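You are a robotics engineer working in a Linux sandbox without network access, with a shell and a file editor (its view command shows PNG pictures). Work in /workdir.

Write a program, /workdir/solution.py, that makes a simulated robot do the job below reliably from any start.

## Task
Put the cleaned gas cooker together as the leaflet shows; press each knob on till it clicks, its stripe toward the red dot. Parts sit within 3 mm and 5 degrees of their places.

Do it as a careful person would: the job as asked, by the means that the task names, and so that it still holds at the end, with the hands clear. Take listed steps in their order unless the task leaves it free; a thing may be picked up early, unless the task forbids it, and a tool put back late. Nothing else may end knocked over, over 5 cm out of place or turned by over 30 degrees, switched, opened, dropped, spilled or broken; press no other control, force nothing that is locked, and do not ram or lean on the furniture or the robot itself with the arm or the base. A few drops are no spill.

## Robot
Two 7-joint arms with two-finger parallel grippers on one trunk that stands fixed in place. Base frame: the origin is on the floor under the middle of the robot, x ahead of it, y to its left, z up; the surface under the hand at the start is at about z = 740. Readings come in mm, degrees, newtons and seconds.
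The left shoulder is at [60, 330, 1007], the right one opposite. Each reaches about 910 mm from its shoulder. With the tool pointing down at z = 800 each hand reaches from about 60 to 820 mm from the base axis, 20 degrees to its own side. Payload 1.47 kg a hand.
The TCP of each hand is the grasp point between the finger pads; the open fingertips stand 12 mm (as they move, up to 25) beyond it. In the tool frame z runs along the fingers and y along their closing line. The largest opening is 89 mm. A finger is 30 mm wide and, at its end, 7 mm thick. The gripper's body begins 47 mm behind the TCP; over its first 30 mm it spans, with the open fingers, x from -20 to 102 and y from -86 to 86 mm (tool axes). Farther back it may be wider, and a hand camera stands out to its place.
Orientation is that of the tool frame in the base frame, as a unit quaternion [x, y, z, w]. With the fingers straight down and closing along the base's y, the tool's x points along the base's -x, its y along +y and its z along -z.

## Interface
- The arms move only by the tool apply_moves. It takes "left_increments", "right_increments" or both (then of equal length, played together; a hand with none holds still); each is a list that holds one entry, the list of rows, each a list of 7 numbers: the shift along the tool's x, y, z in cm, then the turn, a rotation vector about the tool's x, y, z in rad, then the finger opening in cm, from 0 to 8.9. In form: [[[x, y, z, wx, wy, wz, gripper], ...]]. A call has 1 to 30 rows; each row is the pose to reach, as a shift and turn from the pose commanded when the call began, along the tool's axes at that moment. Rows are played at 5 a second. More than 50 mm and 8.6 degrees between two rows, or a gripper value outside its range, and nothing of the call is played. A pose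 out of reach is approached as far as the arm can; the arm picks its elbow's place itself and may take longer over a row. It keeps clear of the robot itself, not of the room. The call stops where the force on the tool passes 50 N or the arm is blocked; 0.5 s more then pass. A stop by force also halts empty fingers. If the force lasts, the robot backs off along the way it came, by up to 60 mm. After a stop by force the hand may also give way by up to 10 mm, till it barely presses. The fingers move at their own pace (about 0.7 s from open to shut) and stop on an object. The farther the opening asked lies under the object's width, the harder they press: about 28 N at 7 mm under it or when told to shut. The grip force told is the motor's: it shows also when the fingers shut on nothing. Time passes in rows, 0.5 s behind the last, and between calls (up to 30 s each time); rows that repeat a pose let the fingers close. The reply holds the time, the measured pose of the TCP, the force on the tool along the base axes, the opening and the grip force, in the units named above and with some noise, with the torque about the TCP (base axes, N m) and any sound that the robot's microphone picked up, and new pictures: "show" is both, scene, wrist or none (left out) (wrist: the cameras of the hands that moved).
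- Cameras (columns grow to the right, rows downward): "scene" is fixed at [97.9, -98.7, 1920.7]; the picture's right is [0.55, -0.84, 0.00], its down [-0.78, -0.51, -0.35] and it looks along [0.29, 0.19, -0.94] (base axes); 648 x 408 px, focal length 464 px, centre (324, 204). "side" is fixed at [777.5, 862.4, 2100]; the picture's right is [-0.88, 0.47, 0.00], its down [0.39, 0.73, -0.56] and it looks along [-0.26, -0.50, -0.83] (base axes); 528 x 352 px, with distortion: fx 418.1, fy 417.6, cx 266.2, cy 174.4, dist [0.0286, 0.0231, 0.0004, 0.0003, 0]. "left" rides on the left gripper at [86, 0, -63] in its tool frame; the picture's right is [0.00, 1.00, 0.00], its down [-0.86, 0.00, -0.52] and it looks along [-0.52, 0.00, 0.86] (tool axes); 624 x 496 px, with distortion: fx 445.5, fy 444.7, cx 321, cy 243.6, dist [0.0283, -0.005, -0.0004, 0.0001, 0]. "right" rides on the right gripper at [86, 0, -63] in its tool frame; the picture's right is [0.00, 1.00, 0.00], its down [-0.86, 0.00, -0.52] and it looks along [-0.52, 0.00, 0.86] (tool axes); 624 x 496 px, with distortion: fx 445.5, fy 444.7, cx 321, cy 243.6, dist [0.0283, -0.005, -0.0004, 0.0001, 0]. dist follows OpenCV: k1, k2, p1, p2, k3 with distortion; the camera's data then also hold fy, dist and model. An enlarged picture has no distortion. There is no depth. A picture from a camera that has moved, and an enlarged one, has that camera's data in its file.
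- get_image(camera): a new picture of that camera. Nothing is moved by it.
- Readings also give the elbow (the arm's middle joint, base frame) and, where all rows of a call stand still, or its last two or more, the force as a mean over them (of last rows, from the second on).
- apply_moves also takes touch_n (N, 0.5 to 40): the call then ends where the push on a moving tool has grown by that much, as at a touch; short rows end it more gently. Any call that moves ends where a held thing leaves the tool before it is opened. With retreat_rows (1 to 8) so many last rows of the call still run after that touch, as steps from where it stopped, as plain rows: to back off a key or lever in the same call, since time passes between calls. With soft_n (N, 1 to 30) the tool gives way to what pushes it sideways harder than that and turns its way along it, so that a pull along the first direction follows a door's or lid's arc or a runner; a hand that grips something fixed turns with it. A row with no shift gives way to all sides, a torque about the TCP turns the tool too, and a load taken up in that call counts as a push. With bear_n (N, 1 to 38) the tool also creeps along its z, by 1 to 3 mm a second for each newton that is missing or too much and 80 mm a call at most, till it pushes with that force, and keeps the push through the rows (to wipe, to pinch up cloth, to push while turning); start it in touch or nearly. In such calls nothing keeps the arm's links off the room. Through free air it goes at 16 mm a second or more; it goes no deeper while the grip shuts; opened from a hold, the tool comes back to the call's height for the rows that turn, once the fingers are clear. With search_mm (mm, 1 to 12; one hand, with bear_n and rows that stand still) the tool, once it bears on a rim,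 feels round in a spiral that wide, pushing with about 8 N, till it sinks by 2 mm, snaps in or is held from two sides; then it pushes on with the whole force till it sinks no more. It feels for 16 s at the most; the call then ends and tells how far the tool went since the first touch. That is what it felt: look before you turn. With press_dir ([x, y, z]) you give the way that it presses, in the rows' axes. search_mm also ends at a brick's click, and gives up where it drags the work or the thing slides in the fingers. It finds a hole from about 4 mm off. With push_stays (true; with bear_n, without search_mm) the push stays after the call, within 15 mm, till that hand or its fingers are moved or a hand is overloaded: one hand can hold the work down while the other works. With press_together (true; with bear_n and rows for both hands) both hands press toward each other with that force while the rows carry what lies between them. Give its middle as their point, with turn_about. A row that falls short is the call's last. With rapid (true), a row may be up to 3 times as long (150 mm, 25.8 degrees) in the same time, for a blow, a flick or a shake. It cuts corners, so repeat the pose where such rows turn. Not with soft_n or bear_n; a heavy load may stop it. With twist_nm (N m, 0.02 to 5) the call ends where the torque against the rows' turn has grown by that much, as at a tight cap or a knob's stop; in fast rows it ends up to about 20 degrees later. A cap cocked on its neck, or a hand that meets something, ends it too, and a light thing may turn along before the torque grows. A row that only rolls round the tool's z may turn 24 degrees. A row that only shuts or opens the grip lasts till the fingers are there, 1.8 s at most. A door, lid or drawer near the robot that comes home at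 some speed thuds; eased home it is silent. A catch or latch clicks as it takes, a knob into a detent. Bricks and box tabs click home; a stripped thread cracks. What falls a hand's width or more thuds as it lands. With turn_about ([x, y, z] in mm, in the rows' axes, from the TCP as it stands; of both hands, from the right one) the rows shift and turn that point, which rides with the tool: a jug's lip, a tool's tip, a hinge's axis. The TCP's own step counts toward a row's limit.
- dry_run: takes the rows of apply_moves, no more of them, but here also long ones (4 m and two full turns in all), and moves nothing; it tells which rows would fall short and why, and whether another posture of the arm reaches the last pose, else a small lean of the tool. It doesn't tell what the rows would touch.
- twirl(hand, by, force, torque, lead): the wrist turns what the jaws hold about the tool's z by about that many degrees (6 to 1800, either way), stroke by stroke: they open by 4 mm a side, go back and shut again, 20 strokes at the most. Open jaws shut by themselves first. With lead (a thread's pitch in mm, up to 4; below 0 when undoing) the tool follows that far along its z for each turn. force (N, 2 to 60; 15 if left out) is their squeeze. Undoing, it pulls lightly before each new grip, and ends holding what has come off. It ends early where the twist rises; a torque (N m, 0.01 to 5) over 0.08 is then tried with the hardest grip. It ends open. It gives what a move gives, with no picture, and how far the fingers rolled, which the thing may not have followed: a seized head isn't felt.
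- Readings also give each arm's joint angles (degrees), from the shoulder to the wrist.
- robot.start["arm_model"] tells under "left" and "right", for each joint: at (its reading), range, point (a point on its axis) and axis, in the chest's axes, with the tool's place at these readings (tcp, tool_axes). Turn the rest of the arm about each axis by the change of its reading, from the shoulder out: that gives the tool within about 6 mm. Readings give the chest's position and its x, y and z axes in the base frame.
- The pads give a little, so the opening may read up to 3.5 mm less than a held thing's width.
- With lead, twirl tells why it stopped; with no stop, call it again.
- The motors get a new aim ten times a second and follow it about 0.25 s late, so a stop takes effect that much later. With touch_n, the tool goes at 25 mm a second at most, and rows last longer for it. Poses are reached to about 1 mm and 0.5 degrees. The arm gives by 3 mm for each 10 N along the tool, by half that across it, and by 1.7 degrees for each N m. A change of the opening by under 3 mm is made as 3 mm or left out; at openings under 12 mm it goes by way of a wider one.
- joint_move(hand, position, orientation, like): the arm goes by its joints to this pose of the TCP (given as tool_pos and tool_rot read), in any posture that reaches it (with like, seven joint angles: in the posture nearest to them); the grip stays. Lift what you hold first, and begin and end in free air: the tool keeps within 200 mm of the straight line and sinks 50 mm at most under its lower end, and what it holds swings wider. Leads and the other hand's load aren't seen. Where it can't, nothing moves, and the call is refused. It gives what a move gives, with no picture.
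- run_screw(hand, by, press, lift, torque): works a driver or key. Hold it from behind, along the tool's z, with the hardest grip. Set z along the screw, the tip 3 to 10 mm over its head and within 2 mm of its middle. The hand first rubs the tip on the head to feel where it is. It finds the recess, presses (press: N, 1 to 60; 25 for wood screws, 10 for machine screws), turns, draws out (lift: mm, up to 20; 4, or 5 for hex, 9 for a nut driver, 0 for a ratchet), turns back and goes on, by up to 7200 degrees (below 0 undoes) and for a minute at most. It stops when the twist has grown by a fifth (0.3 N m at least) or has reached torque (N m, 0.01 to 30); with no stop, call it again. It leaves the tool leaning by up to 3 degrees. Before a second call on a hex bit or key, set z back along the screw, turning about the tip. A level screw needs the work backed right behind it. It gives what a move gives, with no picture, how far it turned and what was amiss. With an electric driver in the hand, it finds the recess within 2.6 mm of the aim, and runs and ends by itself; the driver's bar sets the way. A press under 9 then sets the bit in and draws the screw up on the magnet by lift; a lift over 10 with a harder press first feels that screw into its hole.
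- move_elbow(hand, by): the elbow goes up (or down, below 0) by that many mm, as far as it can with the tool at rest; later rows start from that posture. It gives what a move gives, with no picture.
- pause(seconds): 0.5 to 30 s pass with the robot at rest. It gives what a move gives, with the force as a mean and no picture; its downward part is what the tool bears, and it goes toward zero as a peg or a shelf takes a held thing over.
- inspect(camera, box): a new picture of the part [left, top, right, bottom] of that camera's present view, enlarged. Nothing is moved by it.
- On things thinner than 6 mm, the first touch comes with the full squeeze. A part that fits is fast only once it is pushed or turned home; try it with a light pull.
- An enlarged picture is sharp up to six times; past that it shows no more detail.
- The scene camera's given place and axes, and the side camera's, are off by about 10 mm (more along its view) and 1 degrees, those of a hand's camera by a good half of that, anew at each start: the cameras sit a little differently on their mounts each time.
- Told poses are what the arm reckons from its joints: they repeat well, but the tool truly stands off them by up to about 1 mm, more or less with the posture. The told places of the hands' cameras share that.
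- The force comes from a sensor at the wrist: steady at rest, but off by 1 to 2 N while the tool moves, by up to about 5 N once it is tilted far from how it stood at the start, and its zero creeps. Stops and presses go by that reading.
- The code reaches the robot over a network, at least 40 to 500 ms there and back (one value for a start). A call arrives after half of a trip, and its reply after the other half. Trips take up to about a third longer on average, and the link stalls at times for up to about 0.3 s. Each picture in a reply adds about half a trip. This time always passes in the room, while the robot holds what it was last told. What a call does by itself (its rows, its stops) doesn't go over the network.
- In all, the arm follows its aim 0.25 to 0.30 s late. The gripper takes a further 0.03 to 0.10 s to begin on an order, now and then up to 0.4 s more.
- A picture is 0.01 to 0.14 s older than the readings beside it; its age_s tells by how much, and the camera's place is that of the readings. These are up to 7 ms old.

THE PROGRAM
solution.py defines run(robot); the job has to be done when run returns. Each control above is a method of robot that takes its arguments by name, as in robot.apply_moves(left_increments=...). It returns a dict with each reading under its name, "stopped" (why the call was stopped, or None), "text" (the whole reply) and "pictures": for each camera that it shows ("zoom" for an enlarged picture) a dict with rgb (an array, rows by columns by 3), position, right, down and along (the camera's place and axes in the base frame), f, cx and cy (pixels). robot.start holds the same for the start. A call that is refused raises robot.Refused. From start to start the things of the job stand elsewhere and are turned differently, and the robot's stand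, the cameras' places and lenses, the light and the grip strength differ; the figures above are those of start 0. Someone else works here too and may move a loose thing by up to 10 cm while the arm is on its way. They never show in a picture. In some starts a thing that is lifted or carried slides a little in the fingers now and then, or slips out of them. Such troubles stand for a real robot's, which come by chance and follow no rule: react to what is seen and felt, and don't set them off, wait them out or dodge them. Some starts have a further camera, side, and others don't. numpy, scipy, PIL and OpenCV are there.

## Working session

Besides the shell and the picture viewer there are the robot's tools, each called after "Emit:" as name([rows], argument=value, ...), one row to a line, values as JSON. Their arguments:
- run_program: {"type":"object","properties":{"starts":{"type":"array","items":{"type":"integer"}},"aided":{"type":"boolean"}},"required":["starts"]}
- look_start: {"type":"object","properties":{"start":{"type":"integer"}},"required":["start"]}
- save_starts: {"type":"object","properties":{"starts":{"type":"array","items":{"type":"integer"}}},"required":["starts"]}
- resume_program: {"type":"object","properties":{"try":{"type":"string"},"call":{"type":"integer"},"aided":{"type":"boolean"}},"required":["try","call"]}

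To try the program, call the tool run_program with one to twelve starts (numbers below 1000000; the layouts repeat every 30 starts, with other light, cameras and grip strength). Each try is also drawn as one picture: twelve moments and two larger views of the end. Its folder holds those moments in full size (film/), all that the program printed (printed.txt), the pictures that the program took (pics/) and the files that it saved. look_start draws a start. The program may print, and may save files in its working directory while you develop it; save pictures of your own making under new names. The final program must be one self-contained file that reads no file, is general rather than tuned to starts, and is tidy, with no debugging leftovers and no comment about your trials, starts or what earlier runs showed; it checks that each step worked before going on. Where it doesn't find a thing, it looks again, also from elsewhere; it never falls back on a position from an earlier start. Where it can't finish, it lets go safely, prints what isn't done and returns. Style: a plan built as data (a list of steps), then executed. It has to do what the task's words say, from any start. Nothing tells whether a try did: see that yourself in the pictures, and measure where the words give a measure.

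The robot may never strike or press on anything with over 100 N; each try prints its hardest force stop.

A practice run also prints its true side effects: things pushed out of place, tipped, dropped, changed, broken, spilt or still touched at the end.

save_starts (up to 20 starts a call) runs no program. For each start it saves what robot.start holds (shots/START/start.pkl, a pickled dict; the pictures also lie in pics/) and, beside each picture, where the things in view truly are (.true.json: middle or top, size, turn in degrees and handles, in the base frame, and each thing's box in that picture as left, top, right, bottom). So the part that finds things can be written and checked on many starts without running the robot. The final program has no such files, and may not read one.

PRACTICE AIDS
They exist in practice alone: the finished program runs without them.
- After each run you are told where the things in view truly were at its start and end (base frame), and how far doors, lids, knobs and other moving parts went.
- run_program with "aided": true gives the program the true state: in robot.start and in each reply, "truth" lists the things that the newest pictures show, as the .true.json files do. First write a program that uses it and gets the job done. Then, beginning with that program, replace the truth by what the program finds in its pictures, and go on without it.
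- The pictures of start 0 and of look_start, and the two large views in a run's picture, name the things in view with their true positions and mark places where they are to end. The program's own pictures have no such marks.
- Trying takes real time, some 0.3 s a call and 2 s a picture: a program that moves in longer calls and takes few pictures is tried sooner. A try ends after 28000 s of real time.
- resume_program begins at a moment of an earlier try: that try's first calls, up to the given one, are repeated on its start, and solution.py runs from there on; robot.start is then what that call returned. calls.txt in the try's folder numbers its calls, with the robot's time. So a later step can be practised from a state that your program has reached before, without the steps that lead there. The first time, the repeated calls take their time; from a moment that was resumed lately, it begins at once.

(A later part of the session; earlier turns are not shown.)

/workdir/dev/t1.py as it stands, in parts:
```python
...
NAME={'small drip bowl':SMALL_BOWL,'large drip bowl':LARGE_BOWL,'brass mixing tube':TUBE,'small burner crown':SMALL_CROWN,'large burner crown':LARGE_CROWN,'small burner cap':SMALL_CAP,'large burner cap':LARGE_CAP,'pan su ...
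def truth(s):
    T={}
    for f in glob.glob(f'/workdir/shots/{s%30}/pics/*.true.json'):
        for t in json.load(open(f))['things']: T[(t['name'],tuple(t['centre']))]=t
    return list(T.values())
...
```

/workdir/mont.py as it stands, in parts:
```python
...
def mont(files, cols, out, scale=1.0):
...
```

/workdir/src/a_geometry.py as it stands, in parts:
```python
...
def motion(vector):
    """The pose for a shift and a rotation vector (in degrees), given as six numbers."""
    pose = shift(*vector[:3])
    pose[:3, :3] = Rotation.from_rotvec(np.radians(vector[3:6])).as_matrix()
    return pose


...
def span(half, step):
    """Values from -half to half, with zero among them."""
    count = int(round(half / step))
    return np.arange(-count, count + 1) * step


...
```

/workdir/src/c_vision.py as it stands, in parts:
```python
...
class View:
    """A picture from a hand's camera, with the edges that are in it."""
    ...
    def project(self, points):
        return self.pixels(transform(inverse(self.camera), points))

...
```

View /workdir/start0/pics/000_scene.png

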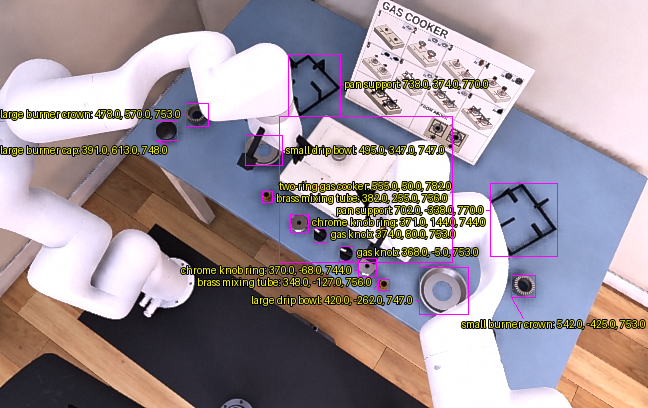

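```bash
cd /workdir && cat > dev/look1.py <<'EOF'
import sys,pickle
sys.path.insert(0,'/workdir')
from mont import mont
import numpy as np
for r in ('004_start0','006_start0'):
    L=pickle.load(open(f'/workdir/runs/{r}/log.pkl','rb'))
    print(r,[(i,l['tag']) for i,l in enumerate(L)])
L=pickle.load(open('/workdir/runs/006_start0/log.pkl','rb'))
mont([l['pic']['rgb'][...,::-1].copy() for l in L if l['tag'].startswith(('crownS','capS','crownL'))],5,'/workdir/v/a.png',0.62)
EOF
python3 dev/look1.py; cat mont.py; cat dev/cal1.py dev/vis0.py dev/e2.py
```

```text
004_start0 [(0, 'cal'), (1, 'cal'), (2, 'cal'), (3, 'cal'), (4, 'cal'), (5, 'cal'), (6, 'spindle_top'), (7, 'spindle_side'), (8, 'burnerL_top'), (9, 'burnerR_top'), (10, 'burnerL_side'), (11, 'bowl_top'), (12, 'bowl_side'), (13, 'crown_top'), (14, 'crown_side'), (15, 'cap_side'), (16, 'tube_side'), (17, 'knob_top'), (18, 'knob_side'), (19, 'ring_side'), (20, 'pan_side'), (21, 'pan_obl')]
006_start0 [(0, 'bowlS pre'), (1, 'bowlS held'), (2, 'bowlS hover'), (3, 'bowlS seated'), (4, 'bowlS done'), (5, 'tube pre'), (6, 'tube held'), (7, 'tube hover'), (8, 'tube seated'), (9, 'tube done'), (10, 'bowlL pre'), (11, 'bowlL held'), (12, 'bowlL hover'), (13, 'bowlL seated'), (14, 'bowlL done'), (15, 'tube pre'), (16, 'tube held'), (17, 'tube hover'), (18, 'tube seated'), (19, 'tube done'), (20, 'crownS pre'), (21, 'crownS held'), (22, 'crownS hover'), (23, 'crownS seated'), (24, 'crownS done'), (25, 'capS pre'), (26, 'capS held'), (27, 'capS hover'), (28, 'capS seated'), (29, 'capS done'), (30, 'crownL pre'), (31, 'crownL held'), (32, 'crownL hover'), (33, 'crownL seated'), (34, 'crownL done'), (35, 'capL pre'), (36, 'capL held'), (37, 'capL hover'), (38, 'capL seated'), (39, 'capL done'), (40, 'pan pre'), (41, 'pan held'),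 (42, 'pan hover'), (43, 'pan seated'), (44, 'pan done'), (45, 'ring pre'), (46, 'ring held'), (47, 'ring hover'), (48, 'ring seated'), (49, 'ring done'), (50, 'knob pre'), (51, 'knob held'), (52, 'knob hover'), (53, 'knob seated'), (54, 'knob done'), (55, 'pan pre'), (56, 'pan held'), (57, 'pan hover'), (58, 'pan seated'), (59, 'pan done'), (60, 'ring pre'), (61, 'ring held'), (62, 'ring hover'), (63, 'ring seated'), (64, 'ring done'), (65, 'knob pre'), (66, 'knob held'), (67, 'knob hover'), (68, 'knob seated'), (69, 'knob done')]
import cv2, numpy as np, sys
def mont(files, cols, out, scale=1.0):
    ims=[cv2.imread(f) if isinstance(f,str) else f for f in files]
    ims=[cv2.resize(i,None,fx=scale,fy=scale,interpolation=cv2.INTER_AREA if scale<1 else cv2.INTER_CUBIC) for i in ims]
    h=max(i.shape[0] for i in ims); w=max(i.shape[1] for i in ims)
    rows=(len(ims)+cols-1)//cols
    M=np.zeros((rows*h,cols*w,3),np.uint8)
    for k,i in enumerate(ims):
        M[k//cols*h:k//cols*h+i.shape[0],k%cols*w:k%cols*w+i.shape[1]]=i
    cv2.imwrite(out,M)
if __name__=='__main__':
    mont(sys.argv[4:],int(sys.argv[2]),sys.argv[1],float(sys.argv[3]))
from vis0 import *
import sys
L=pickle.load(open(sys.argv[1],'rb'))
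P=np.array([[490,150,802],[460.5,181,802],[441.5,172.8,802],[490,-50,802],[460.5,-19,802],[441.5,-27.2,802]],float)
M=np.array([[0,1,0],[-.8557,0,-.5174],[-.5174,0,.8557]]).T
for side in ('left','right'):
  LL=[l for l in L if l['side']==side]
  if not LL: continue
  for mode in 'ab':
    def mk(l,cal):
        p=dict(l['pic'])
        if mode=='b':
            p['position']=l['p']+l['R']@np.array([86,0,-63.])
        return View(p,cal)
    cal=np.zeros(6)
    B=[blobs(l['pic']['rgb']) for l in LL]
    for gate in (9,4,2):
        obs=[]
        for l,b in zip(LL,B):
            v=mk(l,cal)
            if not len(b):continue
            for j,p in enumerate(P):
                bb=b[b[:,3]==(j%3==0)]
                if not len(bb):continue
                d=np.linalg.norm(v.hit(bb[:,:2],p[2])-p,axis=1)
                if d.min()<gate: obs.append((l,j,bb[d.argmin(),:2]))
        res=lambda x:np.concatenate([(mk(l,x).hit(uv,802)[0]-P[j])[:2] for l,j,uv in obs])
        r=least_squares(res,cal,loss='soft_l1',f_scale=0.5,x_scale='jac');cal=r.x
    print(side,mode,len(obs),np.sqrt(np.mean(r.fun**2)).round(3),cal[:3].round(2),np.degrees(cal[3:]).round(2))
  for l in LL[::4]: print('   ',l['tag'],l['p'],(l['pic']['position']-l['p']-l['R']@np.array([86,0,-63.])).round(1))
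import numpy as np, cv2, pickle
from scipy.spatial.transform import Rotation as Rot
from scipy.optimize import least_squares
class View:
    def __init__(s,pic,cal=None):
        s.rgb=pic['rgb'];s.C=np.array(pic['position'],float)
        R=np.array([pic['right'],pic['down'],pic['along']],float).T
        u,_,vt=np.linalg.svd(R);s.R=u@vt
        s.K=np.array([[pic['f'],0,pic['cx']],[0,pic.get('fy',pic['f']),pic['cy']],[0,0,1]],float)
        s.D=np.array(pic.get('dist',np.zeros(5)),float)
        if cal is not None:
            s.C=s.C+s.R@cal[:3];s.R=s.R@Rot.from_rotvec(cal[3:6]).as_matrix()
    def proj(s,P):
        q=(np.asarray(P,float)-s.C)@s.R
        x=q[...,0]/q[...,2];y=q[...,1]/q[...,2];r2=x*x+y*y;k1,k2,p1,p2,k3=s.D
        g=1+r2*(k1+r2*(k2+r2*k3))
        return np.stack([(x*g+2*p1*x*y+p2*(r2+2*x*x))*s.K[0,0]+s.K[0,2],(y*g+p1*(r2+2*y*y)+2*p2*x*y)*s.K[1,1]+s.K[1,2]],-1)-HALF
    def rays(s,uv):
        n=cv2.undistortPoints(np.asarray(uv,float).reshape(-1,1,2)+HALF,s.K,s.D).reshape(-1,2)
        return np.c_[n,np.ones(len(n))]@s.R.T
    def hit(s,uv,z):
        d=s.rays(uv);return s.C+d*((z-s.C[2])/d[:,2])[:,None]
HALF=0.5
def blobs(rgb):
    f=rgb.astype(np.float32);g=f[...,1]
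    bg=cv2.morphologyEx(g,cv2.MORPH_CLOSE,np.ones((45,45),np.uint8))
    d=1-g/np.maximum(bg,1)
    n,lab,st,c=cv2.connectedComponentsWithStats((d>0.4).astype(np.uint8))
    out=[]
    for i in range(1,n):
        x,y,w,h,a=st[i]
        if a<5 or a>1600 or x<4 or y<4 or x+w>rgb.shape[1]-4 or y+h>rgb.shape[0]-4 or a<0.6*w*h: continue
        sl=np.s_[y-3:y+h+3,x-3:x+w+3]
        W=np.clip(d[sl]-0.15,0,0.5);yy,xx=np.mgrid[sl]
        col=f[sl][lab[sl]==i].mean(0)
        out.append(((W*xx).sum()/W.sum(),(W*yy).sum()/W.sum(),a,col[0]>1.8*col[1]))
    return np.array(out)
def run(robot):
    L=Arm(robot,'left');Rr=Arm(robot,'right')
    jgo(Rr,[250,-600,1080],down(-60));print(Rr.st())
    def look(name,t,yaw,tilt,dist,k):
        p,R=campose(t,yaw,tilt,dist)
        L.go([L.p[0],L.p[1],max(L.p[2],980)])
        if not jgo(L,[p[0],p[1],max(980,p[2])],R): return
        L.go(p,R,hold=2);print(name,(L.p-p).round(1),L.st());shot(L,name,zbox(k) if k else None)
    for yaw in (0,90,-90):
        for tilt in (0,25):
            look('cal',(475,100,802),yaw,tilt,260,0)
    p,R=campose((460,150,810),0,0,200)
    L.go(p,R)
    for i in range(5):
        print((L.p-p).round(2),np.degrees(Rot.from_matrix(L.R@R.T).as_rotvec()).round(2));L.go(p,R)
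    for i in range(3):
        L.take(robot.pause(seconds=0.5));print('pause',(L.p-p).round(2))
    look('spindle_top',(460,150,815),-90,31,170,6)
    look('spindle_side',(460,150,815),90,-42,220,6)
    look('burnerL_top',(575,150,815),-90,31,200,1.2)
    look('burnerR_top',(575,-50,815),-90,31,200,1.2)
    look('burnerL_side',(575,150,815),90,-42,260,3)
    look('bowl_top',(495,347,748),0,31,220,1.7)
    look('bowl_side',(495,347,748),150,-42,260,2.5)
    look('crown_top',(478,570,755),0,31,200,2.8)
    look('crown_side',(478,570,755),-130,-42,240,4)
    look('cap_side',(391,613,748),-110,-42,240,4)
    look('tube_side',(382,255,755),100,-42,240,5)
    look('knob_top',(374,80,755),90,31,200,4)
    look('knob_side',(374,80,755),150,-30,200,4)
    look('ring_side',(371,144,745),120,-40,240,4)
    look('pan_top',(738,374,770),170,31,300,1.2)
    look('pan_side',(738,374,770),162,-35,330,1.7)
    look('pan_obl',(738,374,770),162,-10,300,1.3)
    L.go([L.p[0],L.p[1],1000])
    dump()
```

View /workdir/v/a.png

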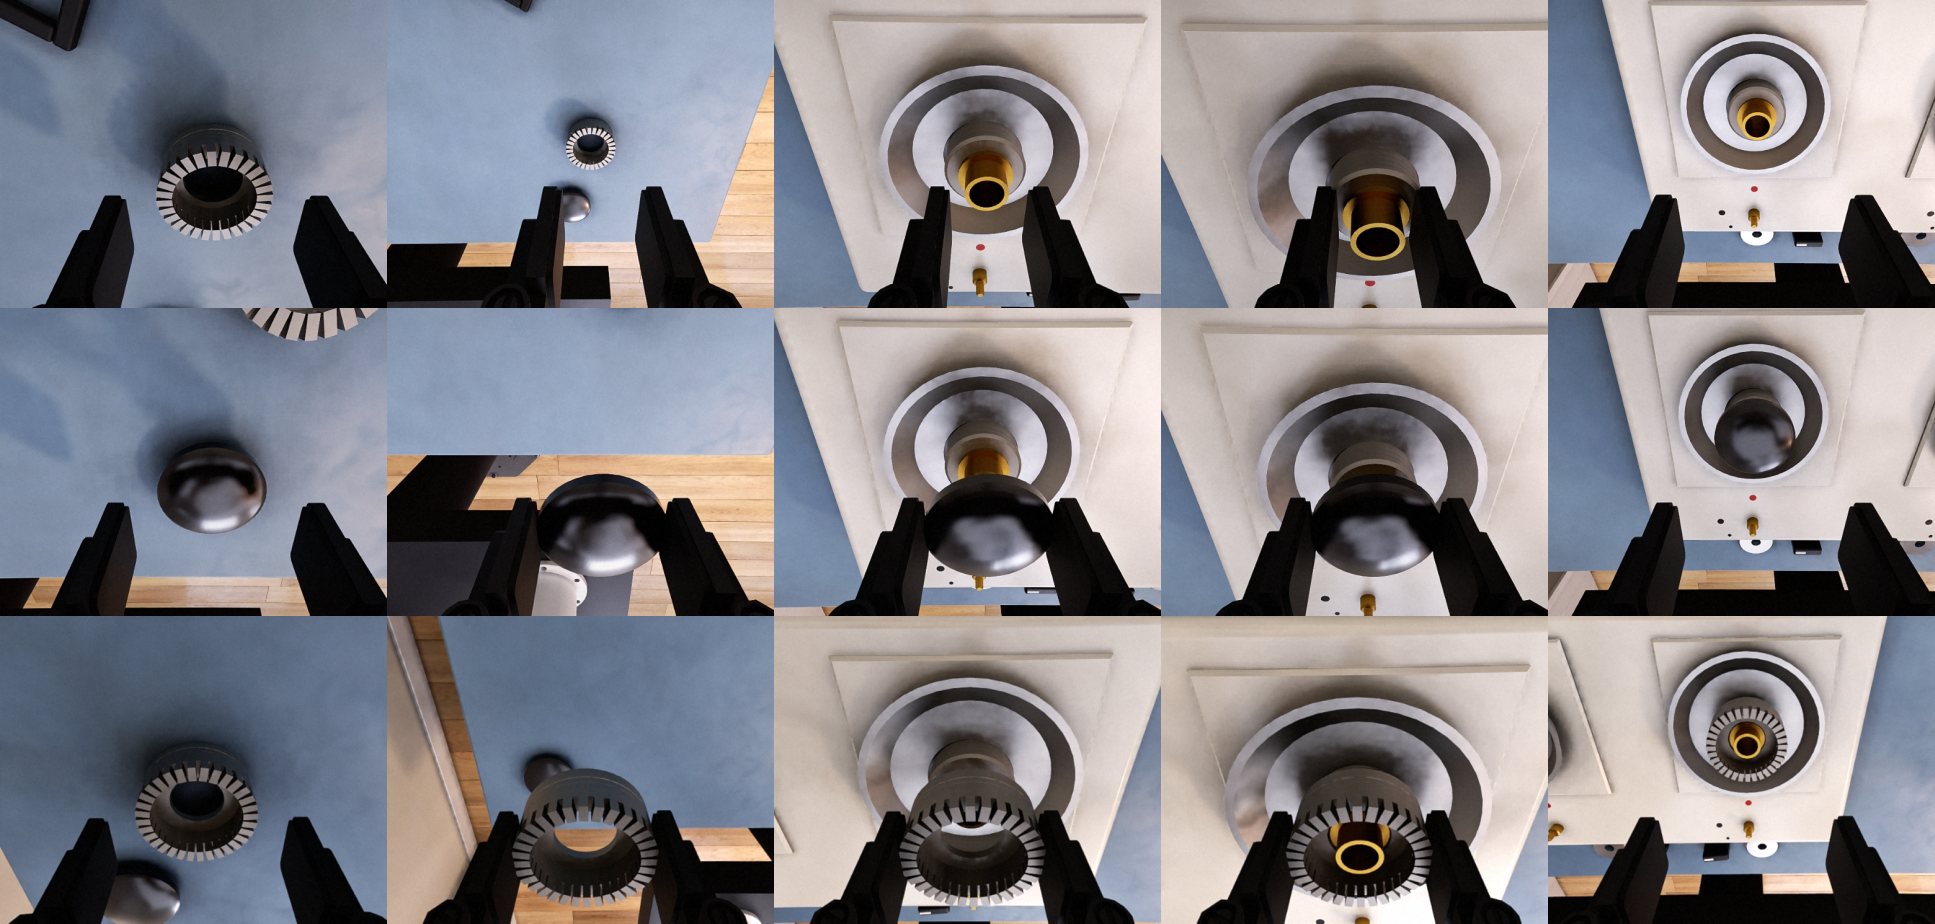

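```bash
cd /workdir && cat > dev/look1.py <<'EOF'
import sys,pickle
sys.path.insert(0,'/workdir')
from mont import mont
import numpy as np
L=pickle.load(open('/workdir/runs/004_start0/log.pkl','rb'))
ims=[l['pic']['rgb'][...,::-1].copy() for l in L if l['tag'].startswith(('crown','cap','knob','ring','tube','bowl'))]
print([i.shape for i in ims])
mont(ims,3,'/workdir/v/a.png',0.8)
EOF
python3 dev/look1.py
```

```text
[(497, 624, 3), (497, 624, 3), (497, 624, 3), (497, 624, 3), (497, 624, 3), (497, 624, 3), (497, 624, 3), (497, 624, 3), (497, 624, 3)]
```

View /workdir/v/a.png

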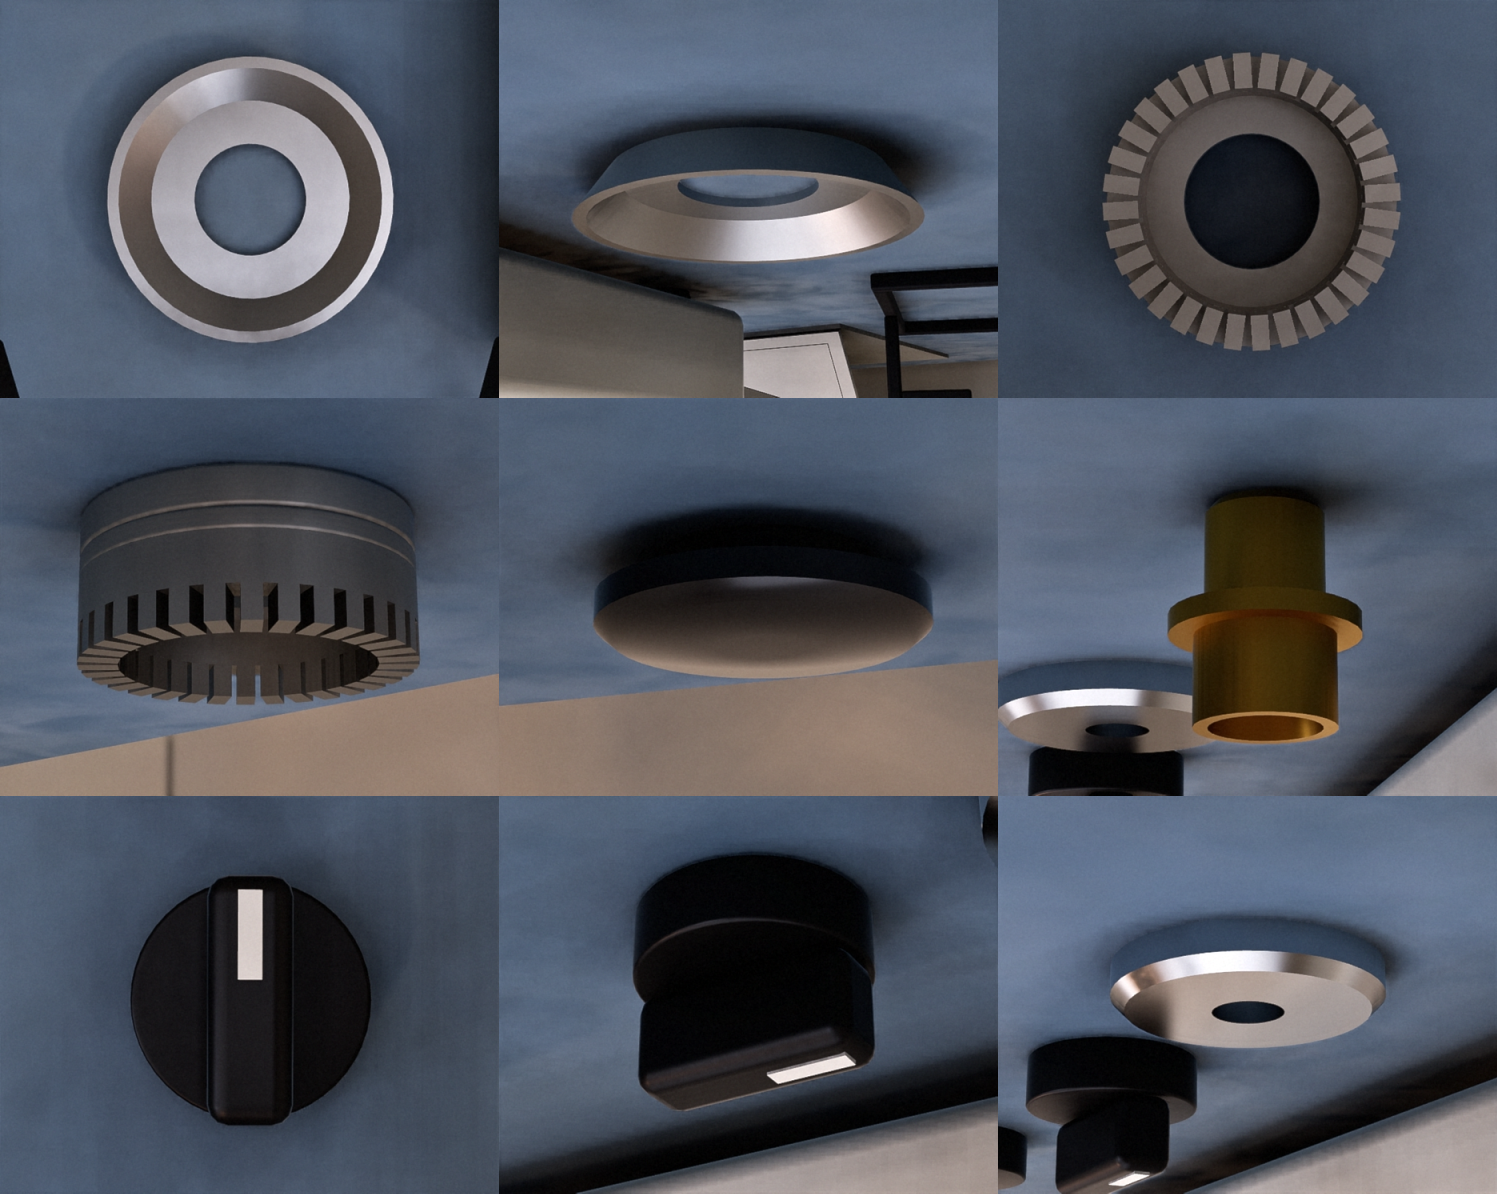

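```bash
cd /workdir && cat > dev/t2.py <<'EOF'
from t1 import *
CAL={'left':motion([1.6,-0.75,-8.6,-0.08,-0.52,0.55]),'right':motion([-6,2.9,5.8,-0.42,0.23,-0.13])}
L4=pickle.load(open('/workdir/runs/004_start0/log.pkl','rb'));L6=pickle.load(open('/workdir/runs/006_start0/log.pkl','rb'))
def polar(v,c,r,z):
    a=np.arange(720)*np.pi/360
    p=v.project(np.c_[c[0]+r*np.cos(a),c[1]+r*np.sin(a),np.full(720,z)])
    return ndimage.map_coordinates(v.rgb.mean(2),[p[:,1],p[:,0]],order=1)
for l,c,R in ((L4[13],(477.9,570),29.5),(L6[20],(542,-425),25.5),(L6[30],(477.9,570),29.5)):
    v=View(l['pic'],CAL[l['side']],l['w'])
    best=max((np.abs(np.fft.rfft(polar(v,(c[0]+dx,c[1]+dy),R-3.5,766)))[n],n,dx,dy) for dx in span(3,.25) for dy in span(3,.25) for n in range(24,38))
    print(best)
    g=polar(v,(c[0]+best[2],c[1]+best[3]),R-3.5,766);th=(ndimage.maximum_filter1d(g,40,mode='wrap')+ndimage.minimum_filter1d(g,40,mode='wrap'))/2
    print('tooth width',(g>th).mean()*2*np.pi*(R-3.5)/best[1])
rows={}
for s in range(20):
    T=truth(s);ck=[t for t in T if t['name'].startswith('two')][0]['centre']
    out=[]
    for t in T:
        if t['name'] in NAME:
            c=np.array(t['centre']);d=[round(norm(c[:2]-[60,y])) for y in (330,-330)]
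            rows.setdefault(t['name'],[]).append((min(d),'LR'[int(np.argmin(d))]))
for k,v in rows.items(): print(k,sorted(f'{a}{b}' for a,b in v))
print([t for t in truth(1) if t['name'] not in NAME])
EOF
cd dev && python3 t2.py
```

```text
(np.float64(9357.082125141378), 32, np.float64(0.0), np.float64(0.0))
tooth width 3.50265764259612
(np.float64(22496.655952830642), 28, np.float64(-1.0), np.float64(-0.25))
tooth width 3.6065982328711392
(np.float64(17233.00646185194), 32, np.float64(0.25), np.float64(-0.25))
tooth width 3.701188845010475
small drip bowl ['243L', '250L', '312L', '316L', '316L', '357L', '360L', '377L', '395L', '409L', '411L', '432L', '435L', '436L', '464L', '465L', '465L', '503L', '534L', '546L']
brass mixing tube ['185L', '239R', '257L', '260R', '261L', '287R', '291R', '297L', '309R', '330L', '331L', '335R', '344L', '349R', '352R', '353R', '371L', '373R', '374L', '393R', '394L', '395R', '397R', '413L', '418R', '436L', '440R', '444R', '454L', '458L', '461L', '468R', '504R', '506L', '518L', '540L', '572R', '575L', '634R', '734R']
small burner crown ['244R', '260R', '332R', '355R', '366R', '367R', '382R', '392R', '435R', '441R', '452R', '457R', '470R', '477R', '482R', '491R', '503R', '564R', '576R', '583R']
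small burner cap ['232R', '246R', '260R', '303R', '329R', '353R', '358R', '362R', '362R', '370R', '394R', '412R', '412R', '413R', '424R', '432R', '452R', '525R', '528R', '585R']
pan support ['463R', '501R', '512R', '521L', '553L', '566R', '573R', '576R', '590L', '598L', '600L', '600L', '624L', '637R', '638R', '642R', '643R', '645L', '648L', '648R', '649L', '649R', '650L', '666L', '667L', '669L', '669R', '679L', '680R', '683L', '691R', '698R', '699R', '718L', '723L', '723R', '736L', '759R', '773L', '785R']
chrome knob ring ['211L', '232L', '253L', '267R', '286L', '287L', '311L', '313L', '321L', '342L', '354R', '360L', '360R', '362L', '367L', '368R', '375L', '377L', '389R', '391R', '392L', '394R', '402L', '404R', '405R', '406R', '415L', '422R', '425R', '427R', '428L', '430L', '441R', '442R', '443L', '466R', '473R', '478L', '490R', '493L']
large drip bowl ['315R', '329R', '345R', '348R', '349R', '350R', '354R', '366R', '393R', '404R', '413R', '426R', '435R', '450R', '451R', '453R', '463R', '468R', '486R', '487R']
large burner crown ['331L', '346L', '350L', '364L', '370L', '416L', '450L', '457L', '464L', '482L', '490L', '516L', '522L', '526L', '529L', '537L', '545L', '545L', '594L', '628L']
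large burner cap ['228L', '305L', '345L', '366L', '368L', '391L', '414L', '416L', '424L', '427L', '431L', '435L', '436L', '459L', '469L', '469L', '472L', '562L', '609L', '650L']
gas knob ['247L', '268L', '272L', '307L', '307L', '314L', '319L', '325L', '336L', '338L', '340R', '363L', '367L', '371L', '378L', '383L', '393L', '397R', '398R', '399L', '401L', '401L', '401L', '403L', '412L', '416L', '419L', '421L', '434R', '448R', '449L', '456R', '458L', '472L', '488R', '491L', '491L', '495R', '503L', '631R']
[{'name': 'two-ring gas cooker', 'centre': [605.0, 100.0, 782.0], 'size': [400.0, 250.0, 84.0], 'yaw': -90.0, 'tilt': 0, 'foot_top_z': [740.0, 824.0], 'box': [-3, 208, 377, 418]}]
```

```bash
cd /workdir && python3 - <<'EOF'
import pickle,numpy as np
for s in range(20):
    d=pickle.load(open(f'shots/{s}/start.pkl','rb'))
    print(s,d['chest position'],d['chest axes'][0],d['left_tool_pos'],d['right_tool_pos'],d['left_tool_rot'],round(d['pictures']['left']['f']),list(d['pictures']))
print([ (j['range']) for j in d['arm_model']['left']['joints']] if 'joints' in d['arm_model']['left'] else d['arm_model']['left'])
print(d['arm_model']['right'])
EOF
cat runs/006_start0/printed.txt | head -90 | cut -c1-220
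```

```text
0 [-0.1, -0.1, 1006.9] [1.0, 0.0004, 0.0] [412.6, 209.0, 1057.2] [384.3, -76.3, 1081.0] [-0.001, 1.0, 0.0, 0.0] 446 ['scene', 'right', 'left', 'side']
1 [0.0, 0.2, 1007.1] [1.0, 0.0, 0.0] [384.0, 257.5, 1055.9] [380.6, -91.4, 1110.9] [0.0, 1.0, 0.001, 0.002] 446 ['scene', 'right', 'left', 'side']
2 [-0.1, -0.2, 1006.9] [1.0, 0.0, 0.0] [380.3, 264.0, 1116.0] [382.4, -82.4, 1109.8] [0.0, 1.0, 0.0, 0.0] 446 ['scene', 'right', 'left', 'side']
3 [-0.0, -0.1, 1007.1] [1.0, 0.0004, 0.0] [396.7, 237.7, 1073.7] [441.5, -137.0, 1006.7] [0.002, 1.0, 0.004, 0.0] 446 ['scene', 'right', 'left', 'side']
4 [-0.1, -0.2, 1006.7] [1.0, 0.0004, 0.0] [416.7, 294.0, 1116.5] [390.7, -30.7, 1094.4] [-0.001, 1.0, 0.001, 0.001] 446 ['scene', 'right', 'left', 'side']
5 [0.1, -0.1, 1007.1] [1.0, 0.0004, 0.0] [418.6, 197.6, 1060.3] [362.6, -148.5, 1092.7] [-0.001, 1.0, 0.0, 0.0] 446 ['scene', 'right', 'left', 'side']
6 [-0.0, -0.1, 1007.0] [1.0, 0.0, 0.0] [252.5, 680.9, 1094.9] [462.1, -23.8, 1053.1] [0.001, 1.0, 0.001, 0.0] 446 ['scene', 'right', 'left', 'side']
7 [0.1, 0.0, 1007.0] [1.0, 0.0004, 0.0] [338.4, 197.3, 1116.1] [454.0, -91.2, 1049.8] [-0.001, 1.0, 0.0, 0.0] 446 ['scene', 'right', 'left', 'side']
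8 [-0.0, -0.2, 1006.8] [1.0, 0.0004, 0.0] [361.7, 288.3, 1105.1] [523.0, -71.0, 1025.9] [-0.001, 1.0, 0.0, 0.0] 446 ['scene', 'right', 'left', 'side']
9 [0.0, -0.1, 1006.9] [1.0, 0.0, 0.0] [372.6, 382.6, 1087.1] [390.6, 25.0, 1066.7] [0.0, 1.0, 0.0, 0.0] 446 ['scene', 'right', 'left', 'side']
10 [0.0, 0.0, 1007.0] [1.0, 0.0004, 0.0] [427.2, 178.0, 1045.1] [429.5, -173.5, 1047.0] [-0.001, 1.0, 0.0, 0.0] 446 ['scene', 'right', 'left', 'side']
11 [0.1, -0.0, 1007.2] [1.0, 0.0004, 0.0] [440.9, 466.0, 1045.8] [390.7, -29.4, 1049.2] [0.0, 1.0, 0.0, 0.0] 446 ['scene', 'right', 'left', 'side']
12 [-0.1, -0.0, 1007.0] [1.0, 0.0004, 0.0] [453.4, 259.6, 1086.4] [440.7, -226.6, 1062.2] [0.0, 1.0, 0.0, -0.001] 446 ['scene', 'right', 'left', 'side']
13 [-0.0, -0.0, 1007.1] [1.0, 0.0004, 0.0] [358.2, 159.0, 1109.0] [525.5, -309.4, 1030.9] [0.0, 1.0, 0.0, 0.0] 446 ['scene', 'right', 'left', 'side']
14 [-0.2, 0.1, 1007.0] [1.0, 0.0004, 0.0] [454.7, 440.1, 1107.4] [389.3, -38.0, 1070.4] [0.0, 1.0, 0.0, -0.001] 446 ['scene', 'right', 'left', 'side']
15 [0.0, -0.0, 1007.1] [1.0, 0.0, 0.0] [382.2, 260.0, 1078.7] [515.1, -26.6, 1013.2] [0.0, 1.0, 0.0, 0.0] 446 ['scene', 'right', 'left', 'side']
16 [0.1, 0.1, 1006.9] [1.0, 0.0004, 0.0] [410.4, 214.3, 1069.2] [436.8, -153.6, 1017.3] [-0.001, 1.0, 0.0, 0.0] 446 ['scene', 'right', 'left', 'side']
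17 [0.2, 0.0, 1006.8] [1.0, 0.0004, 0.0] [434.5, 158.9, 1050.7] [420.0, -194.5, 1073.5] [0.001, 1.0, 0.001, 0.0] 446 ['scene', 'right', 'left', 'side']
18 [-0.0, -0.0, 1007.1] [1.0, 0.0, 0.0] [419.8, 195.6, 1066.9] [451.3, -103.3, 1048.1] [-0.001, 1.0, 0.001, 0.0] 446 ['scene', 'right', 'left', 'side']
19 [0.0, -0.2, 1007.0] [1.0, 0.0004, 0.0] [371.3, 276.0, 1084.7] [516.5, -83.9, 1015.2] [0.0, 1.0, 0.0, 0.0] 446 ['scene', 'right', 'left', 'side']
{'at': [80.25, -51.86, -42.14, 123.89, -32.22, 98.07, -133.96], 'range': [[-175.0, 175.0], [-116.0, 118.0], [-175.0, 175.0], [-3.0, 181.0], [-175.0, 175.0], [-95.0, 178.0], [-175.0, 175.0]], 'point': [[60.0, 330.0, 0.0], [60.0, 330.0, 0.0], [21.0, 557.1, 181.0], [59.8, 539.4, 211.6], [318.6, 330.6, 324.4], [318.6, 330.6, 324.4], [371.3, 276.0, 227.3]], 'axis': [[0.0, 0.0, -1.0], [0.9856, 0.1693, 0.0], [0.1332, -0.7751, -0.6176], [0.6607, 0.534, -0.5277], [-0.6875, 0.7126, -0.1397], [0.7196, 0.6944, 0.0003], [0.0002, -0.0007, 1.0]], 'slides': [False, False, False, False, False, False, False], 'tcp': [371.3, 276.1, 77.5], 'tool_axes': [[-1.0, -0.0003, 0.0002], [-0.0003, 1.0, 0.0007], [-0.0002, 0.0007, -1.0]]}
{'at': [3.61, 8.81, 26.73, 99.29, -4.09, 72.89, -148.73], 'range': [[-175.0, 175.0], [-116.0, 118.0], [-175.0, 175.0], [-3.0, 181.0], [-175.0, 175.0], [-95.0, 178.0], [-175.0, 175.0]], 'point': [[60.0, -330.0, 0.0], [60.0, -330.0, 0.0], [104.8, -327.2, 289.5], [149.6, -300.7, 282.4], [451.6, -123.6, 255.4], [451.6, -123.6, 255.4], [516.5, -84.1, 158.3]], 'axis': [[0.0, 0.0, 1.0], [-0.063, 0.998, 0.0], [0.1529, 0.0096, 0.9882], [-0.4999, 0.8634, 0.0689], [0.8166, 0.4963, -0.2945], [-0.5192, 0.8547, 0.0007], [-0.0007, 0.0004, -1.0]], 'slides': [False, False, False, False, False, False, False], 'tcp': [516.4, -84.1, 8.5], 'tool_axes':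 [[-1.0, -0.0001, 0.0007], [-0.0001, 1.0, 0.0004], [-0.0007, 0.0004, -1.0]]}
bowlS down [ 0.8 -0.6  0.1] [ 0.1 -0.1 -0.2] None
  grip 5.2 26.3 [ 0.2 -0.1 -0.2] [ 0.8 -0.5  0.1]
  up 5.2 [ 0.1 -0.2 -0.8] [0.02, 0.03, 0.0] None
 hover [-0.5  0.2 23.9] left p=[572.  209.5 858.5] yaw=180.0 q=[-15.7, 20.6, 17.6, 115.5, 40.7, 52.1, 153.1] w=5.2 F=[ 0.  -0.3 -0.6] stopped=None
bowlS seat [ 0.5  0.1 -0.1] [ 0.3 -0.4  0.2] 5.2 stopped in row 15 (left hand): the force on the tool changed []
  open [ 0.1 -0.3 -0.2]
tube down [0.1 0.2 0.1] [ 0.1 -0.1  0. ] None
  grip 19.6 27.8 [ 0.1 -0.3  0.4] [0.3 0.1 0.2]
  up 19.6 [ 0.  -0.1 -0.4] [0.03, 0.0, -0.01] None
 hover [ 0.3 -0.1 20.1] left p=[572.8 149.9 873.6] yaw=90.1 q=[19.4, 19.5, -0.1, 107.7, 0.3, 52.6, 109.1] w=19.6 F=[ 0.1  0.  -0.4] stopped=None
tube seat [-0.1  0.1  0.2] [-0.3  0.   0.4] 19.6 stopped in row 14 (left hand): the force on the tool changed []
  open [-0.1 -0.2  0.1]
bowlL down [0.5 0.5 0.5] [-0.3  0.7  0.2] None
  grip 4.8 26.2 [-0.6  1.   0.4] [0.3 0.3 0.6]
  up 4.8 [-0.2  0.7 -0.8] [-0.12, -0.02, -0.01] None
REFUSED it found no way there; nothing moved
 hover [ 0.3 -0.8 24. ] right p=[ 572.8 -119.1  858.6] yaw=179.8 q=[20.1, 21.4, -9.9, 113.5, 53.9, 51.9, 154.2] w=4.8 F=[ 0.   0.7 -0.6] stopped=None
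bowlL seat [0.7 0.5 0.6] [-0.3  0.3  0.5] 4.8 stopped in row 16 (right hand): the force on the tool change []
  open [-0.3  0.1  0.1]
tube down [-0.5  0.3 -0.2] [ 0.  -0.2  0. ] None
  grip 19.6 27.9 [-0.2 -0.1  0.3] [-0.5  0.3 -0. ]
  up 19.6 [ 0.  -0.2 -0.2] [0.02, 0.0, 0.02] None
 hover [ 0.  -0.8 20.7] right p=[572.5 -50.8 874.2] yaw=-90.0 q=[27.7, 26.9, 0.9, 96.4, -0.1, 56.8, 118.6] w=19.6 F=[-0.1 -0.5 -0.1] stopped=None
tube seat [0.9 0.8 0.3] [ 0.1 -0.3  0.9] 19.6 stopped in row 14 (right hand): the force on the tool change []
  open [-0.1 -0.2  0.5]
crownS down [ 0.3 -0.6 -0.5] [-0.2 -0.3  0.4] None
  grip 30.4 0.0 [-0.3 -0.5  0.5] [ 0.3 -0.5 -0.5]
  up 30.4 [-0.3 -0.3  0.4] [0.04, -0.04, 0.0] None
REFUSED it found no way there; nothing moved
 hover [ 0.6  0.  20.1] right p=[573.1 150.  876.8] yaw=0.3 q=[37.6, 58.1, 13.5, 44.5, -11.7, 78.3, 46.9] w=30.4 F=[-0.1 -0.2  0.8] stopped=None
crownS seat [-0.4  0.3 -7.5] [ 0.1 -0.9  1.3] 30.4 stopped in row 18 (right hand): the force on the tool change []
  open [ 0.2 -0.6  0.4]
capS down [-0.5  0.3  0.7] [ 0.1 -0.3  0.5] None
  grip 50.8 28.2 [ 0.1 -0.3  0.5] [-0.3  0.3  0. ]
  up 50.8 [ 0.3 -0.3 -0.7] [0.04, 0.07, 0.0] None
REFUSED it found no way there; nothing moved
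 hover [ 0.8 -0.3 19.9] right p=[573.3 149.7 887.1] yaw=0.1 q=[35.6, 59.9, 20.3, 40.4, -17.7, 82.0, 48.6] w=50.8 F=[ 0.1 -0.2 -0.4] stopped=None
capS seat [ 0.1  0.5 -4.8] [ 0.4 -0.5  0.9] 50.8 stopped in row 16 (right hand): the force on the tool change []
  open [ 0.2 -0.5  0.4]
crownL down [ 0.3  0.4 -0.3] [0.4 0.1 0. ] None
  grip 58.4 27.8 [ 0.5 -0.1  0.1] [ 0.3  0.4 -0.2]
  up 58.0 [ 0.3 -0.1 -0.7] [0.04, 0.05, -0.01] None
 hover [ 0.2 -0.7 20.2] left p=[572.7 -50.7 875.5] yaw=0.1 q=[36.2, 38.1, 0.5, 78.3, -0.4, 63.8, 36.9] w=58.0 F=[ 0.3 -0.2 -0.6] stopped=None
crownL seat [ 0.6  0.3 -6.7] [-0.1 -0.1  0.2] 58.0 stopped in row 17 (left hand): the force on the tool changed []
  open [ 0.2 -0.1  0. ]
capL down [-0.4  0.7  0.1] [ 0.3 -0.1  0.1] None
  grip 58.4 28.3 [0.5 0.  0.4] [-0.2  0.8  0.5]
  up 58.4 [ 0.4 -0.2 -1. ] [0.06, 0.06, -0.01] None
 hover [-0.3  0.  20. ] left p=[572.2 -50.  885.8] yaw=0.3 q=[36.0, 37.1, 0.9, 78.2, -0.6, 64.6, 37.2] w=58.4 F=[ 0.2  0.  -1. ] stopped=None
capL seat [ 0.3 -0.5 -1.8] [ 0.4 -0.1  0.3] 58.4 stopped in row 14 (left hand): the force on the tool changed []
  open [0.3 0.1 0.3]
pan down [-0.2 -0.2 -0.1] [ 0.4 -0.1  0.3] None
  grip 8.0 27.8 [ 0.3 -0.4  2.2] [-0.1 -0.4  0.1]
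  up 8.0 [ 0.5  0.  -2.9] [0.08, 0.23, -0.03] None
 hover [ 0.3 -0.3 10.1] left p=[522.8 149.7 882.6] yaw=0.2 q=[20.3, 10.5, 1.1, 118.6, -0.4, 50.6, 21.9] w=8.0 F=[ 0.5 -0.1 -2.9] stopped=None
pan seat [-0.8  0.4  0.2] [ 0.5  0.2 -1.7] 8.0 stopped in row 9 (left hand): the force on the tool changed  []
  open [0.5 0.1 0.1]
ring down [ 0.7 -0.1  0.5] [ 0.6 -0.2  0. ] None
  grip 48.0 27.8 [ 0.6 -0.2  0.4] [ 0.7 -0.1  0.7]
  up 48.0 [ 0.4 -0.1 -0.2] [0.03, 0.07, 0.0] None
 hover [-0.3  0.2 22.1] left p=[460.2 150.2 848.3] yaw=-179.9 q=[29.0, 4.3, -4.8, 133.3, 0.5, 42.4, -156.1] w=48.0 F=[ 0.4  0.  -0.1] stopped=None
ring seat [0.5 0.5 0.6] [0.3 0.  0.6] 48.0 stopped in row 14 (left hand): the force on the tool changed []
  open [ 0.3 -0.1 -0.1]
knob down [-0.1 -0.2  0.3] [0.6 0.  0. ] None
  grip 12.0 28.0 [0.6 0.  0.1] [-0.1 -0.2  0.3]
  up 12.0 [ 0.5 -0.1 -0.2] [0.03, 0.08, 0.0] None
 hover [-0.8 -0.5 13.8] left p=[459.7 149.5 860.6] yaw=0.1 q=[31.3, 2.9, -7.0, 132.5, 0.5, 44.6, 24.0] w=12.0 F=[ 0.5 -0.1 -0.2] stopped=None
knob seat [0.2 0.  2.2] [0.2 0.2 0.1] 12.0 stopped in row 9 (left hand): the force on the tool changed  []
10 [ 0.5 -0.2  2. ] [-3.5  1.9  8.5] None : [[1.0, 0.0, 0.0002], [0.0, 1.0, 0.0], [-0.0002, 0.0, 1.0]] ["left joints allow a turn about the tool's z of", 'chest position', 'chest axes', 'pictures']
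20 [-0.1  0.   1. ] [-9.5  4.8 19.7] None : [[1.0, 0.0, 0.0005], [0.0, 1.0, 0.0], [-0.0005, 0.0, 1.0]]
heard: snap ['chest position', 'chest axes', 'heard', 'pictures']
30 [-0.1  0.   1. ] [-12.9   6.4  29.1] None : [[1.0, 0.0, 0.0008], [0.0, 1.0, 0.0], [-0.0008, 0.0, 1.0]] ["left joints allow a turn about the tool's z of", 'chest position', 'chest axes', 'pictures']
  open [ 0.5 -0.1  0. ]
pan down [ 0.4  0.  -0.2] [-0.4 -0.6  0.5] None
  grip 8.0 27.6 [-0.3 -0.7  1.4] [ 0.4  0.  -0.3]
  up 8.0 [-0.4 -0.6 -3. ] [0.16, 0.08, 0.01] None
 hover [-0.3 -0.7  9.9] right p=[522.2 -50.7 882.4] yaw=0.0 q=[30.2, 18.4, 1.0, 107.7, -0.3, 54.0, 31.3] w=8.0 F=[-0.2 -0.4 -2.6] stopped=None
pan seat [ 0.7  0.3 -0.4] [-0.1 -0.5 -1.5] 8.0 stopped in row 8 (right hand): the force on the tool changed []
  open [-0.1 -0.5  0.5]
ring down [0.5 0.2 0.2] [-0.1 -0.5  0.6] None
  grip 48.0 27.9 [-0.2 -0.4  0.8] [0.5 0.3 0.3]
  up 48.0 [-0.2 -0.3  0.5] [0.05, -0.02, 0.0] None
 hover [-0.5  0.  22.1] right p=[460.  -50.  848.3] yaw=180.0 q=[35.0, 12.5, 0.0, 122.4, -0.1, 45.1, -144.9] w=48.0 F=[-0.2 -0.4  0.6] stopped=None
ring seat [0.4 0.2 0.6] [-0.3 -0.4  0.9] 48.0 stopped in row 14 (right hand): the force on the tool change []
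  open [-0.5 -0.4  0.6]
knob down [ 0.1 -0.4  0.6] [-0.2 -0.5  0.7] None
  grip 12.0 28.4 [-0.2 -0.5  0.7] [ 0.1 -0.4  0.6]
  up 12.0 [-0.2 -0.8  0.7] [0.11, -0.02, 0.0] None
 hover [-0.2  0.1 14.1] right p=[460.3 -49.9 860.9] yaw=-0.2 q=[36.4, 11.3, -1.5, 121.6, 0.8, 47.0, 34.6] w=12.0 F=[-0.3 -0.7  0.5] stopped=None
knob seat [0.1 0.3 2.3] [-0.4 -0.9  1.3] 12.0 stopped in row 9 (right hand): the force on the tool changed []
```

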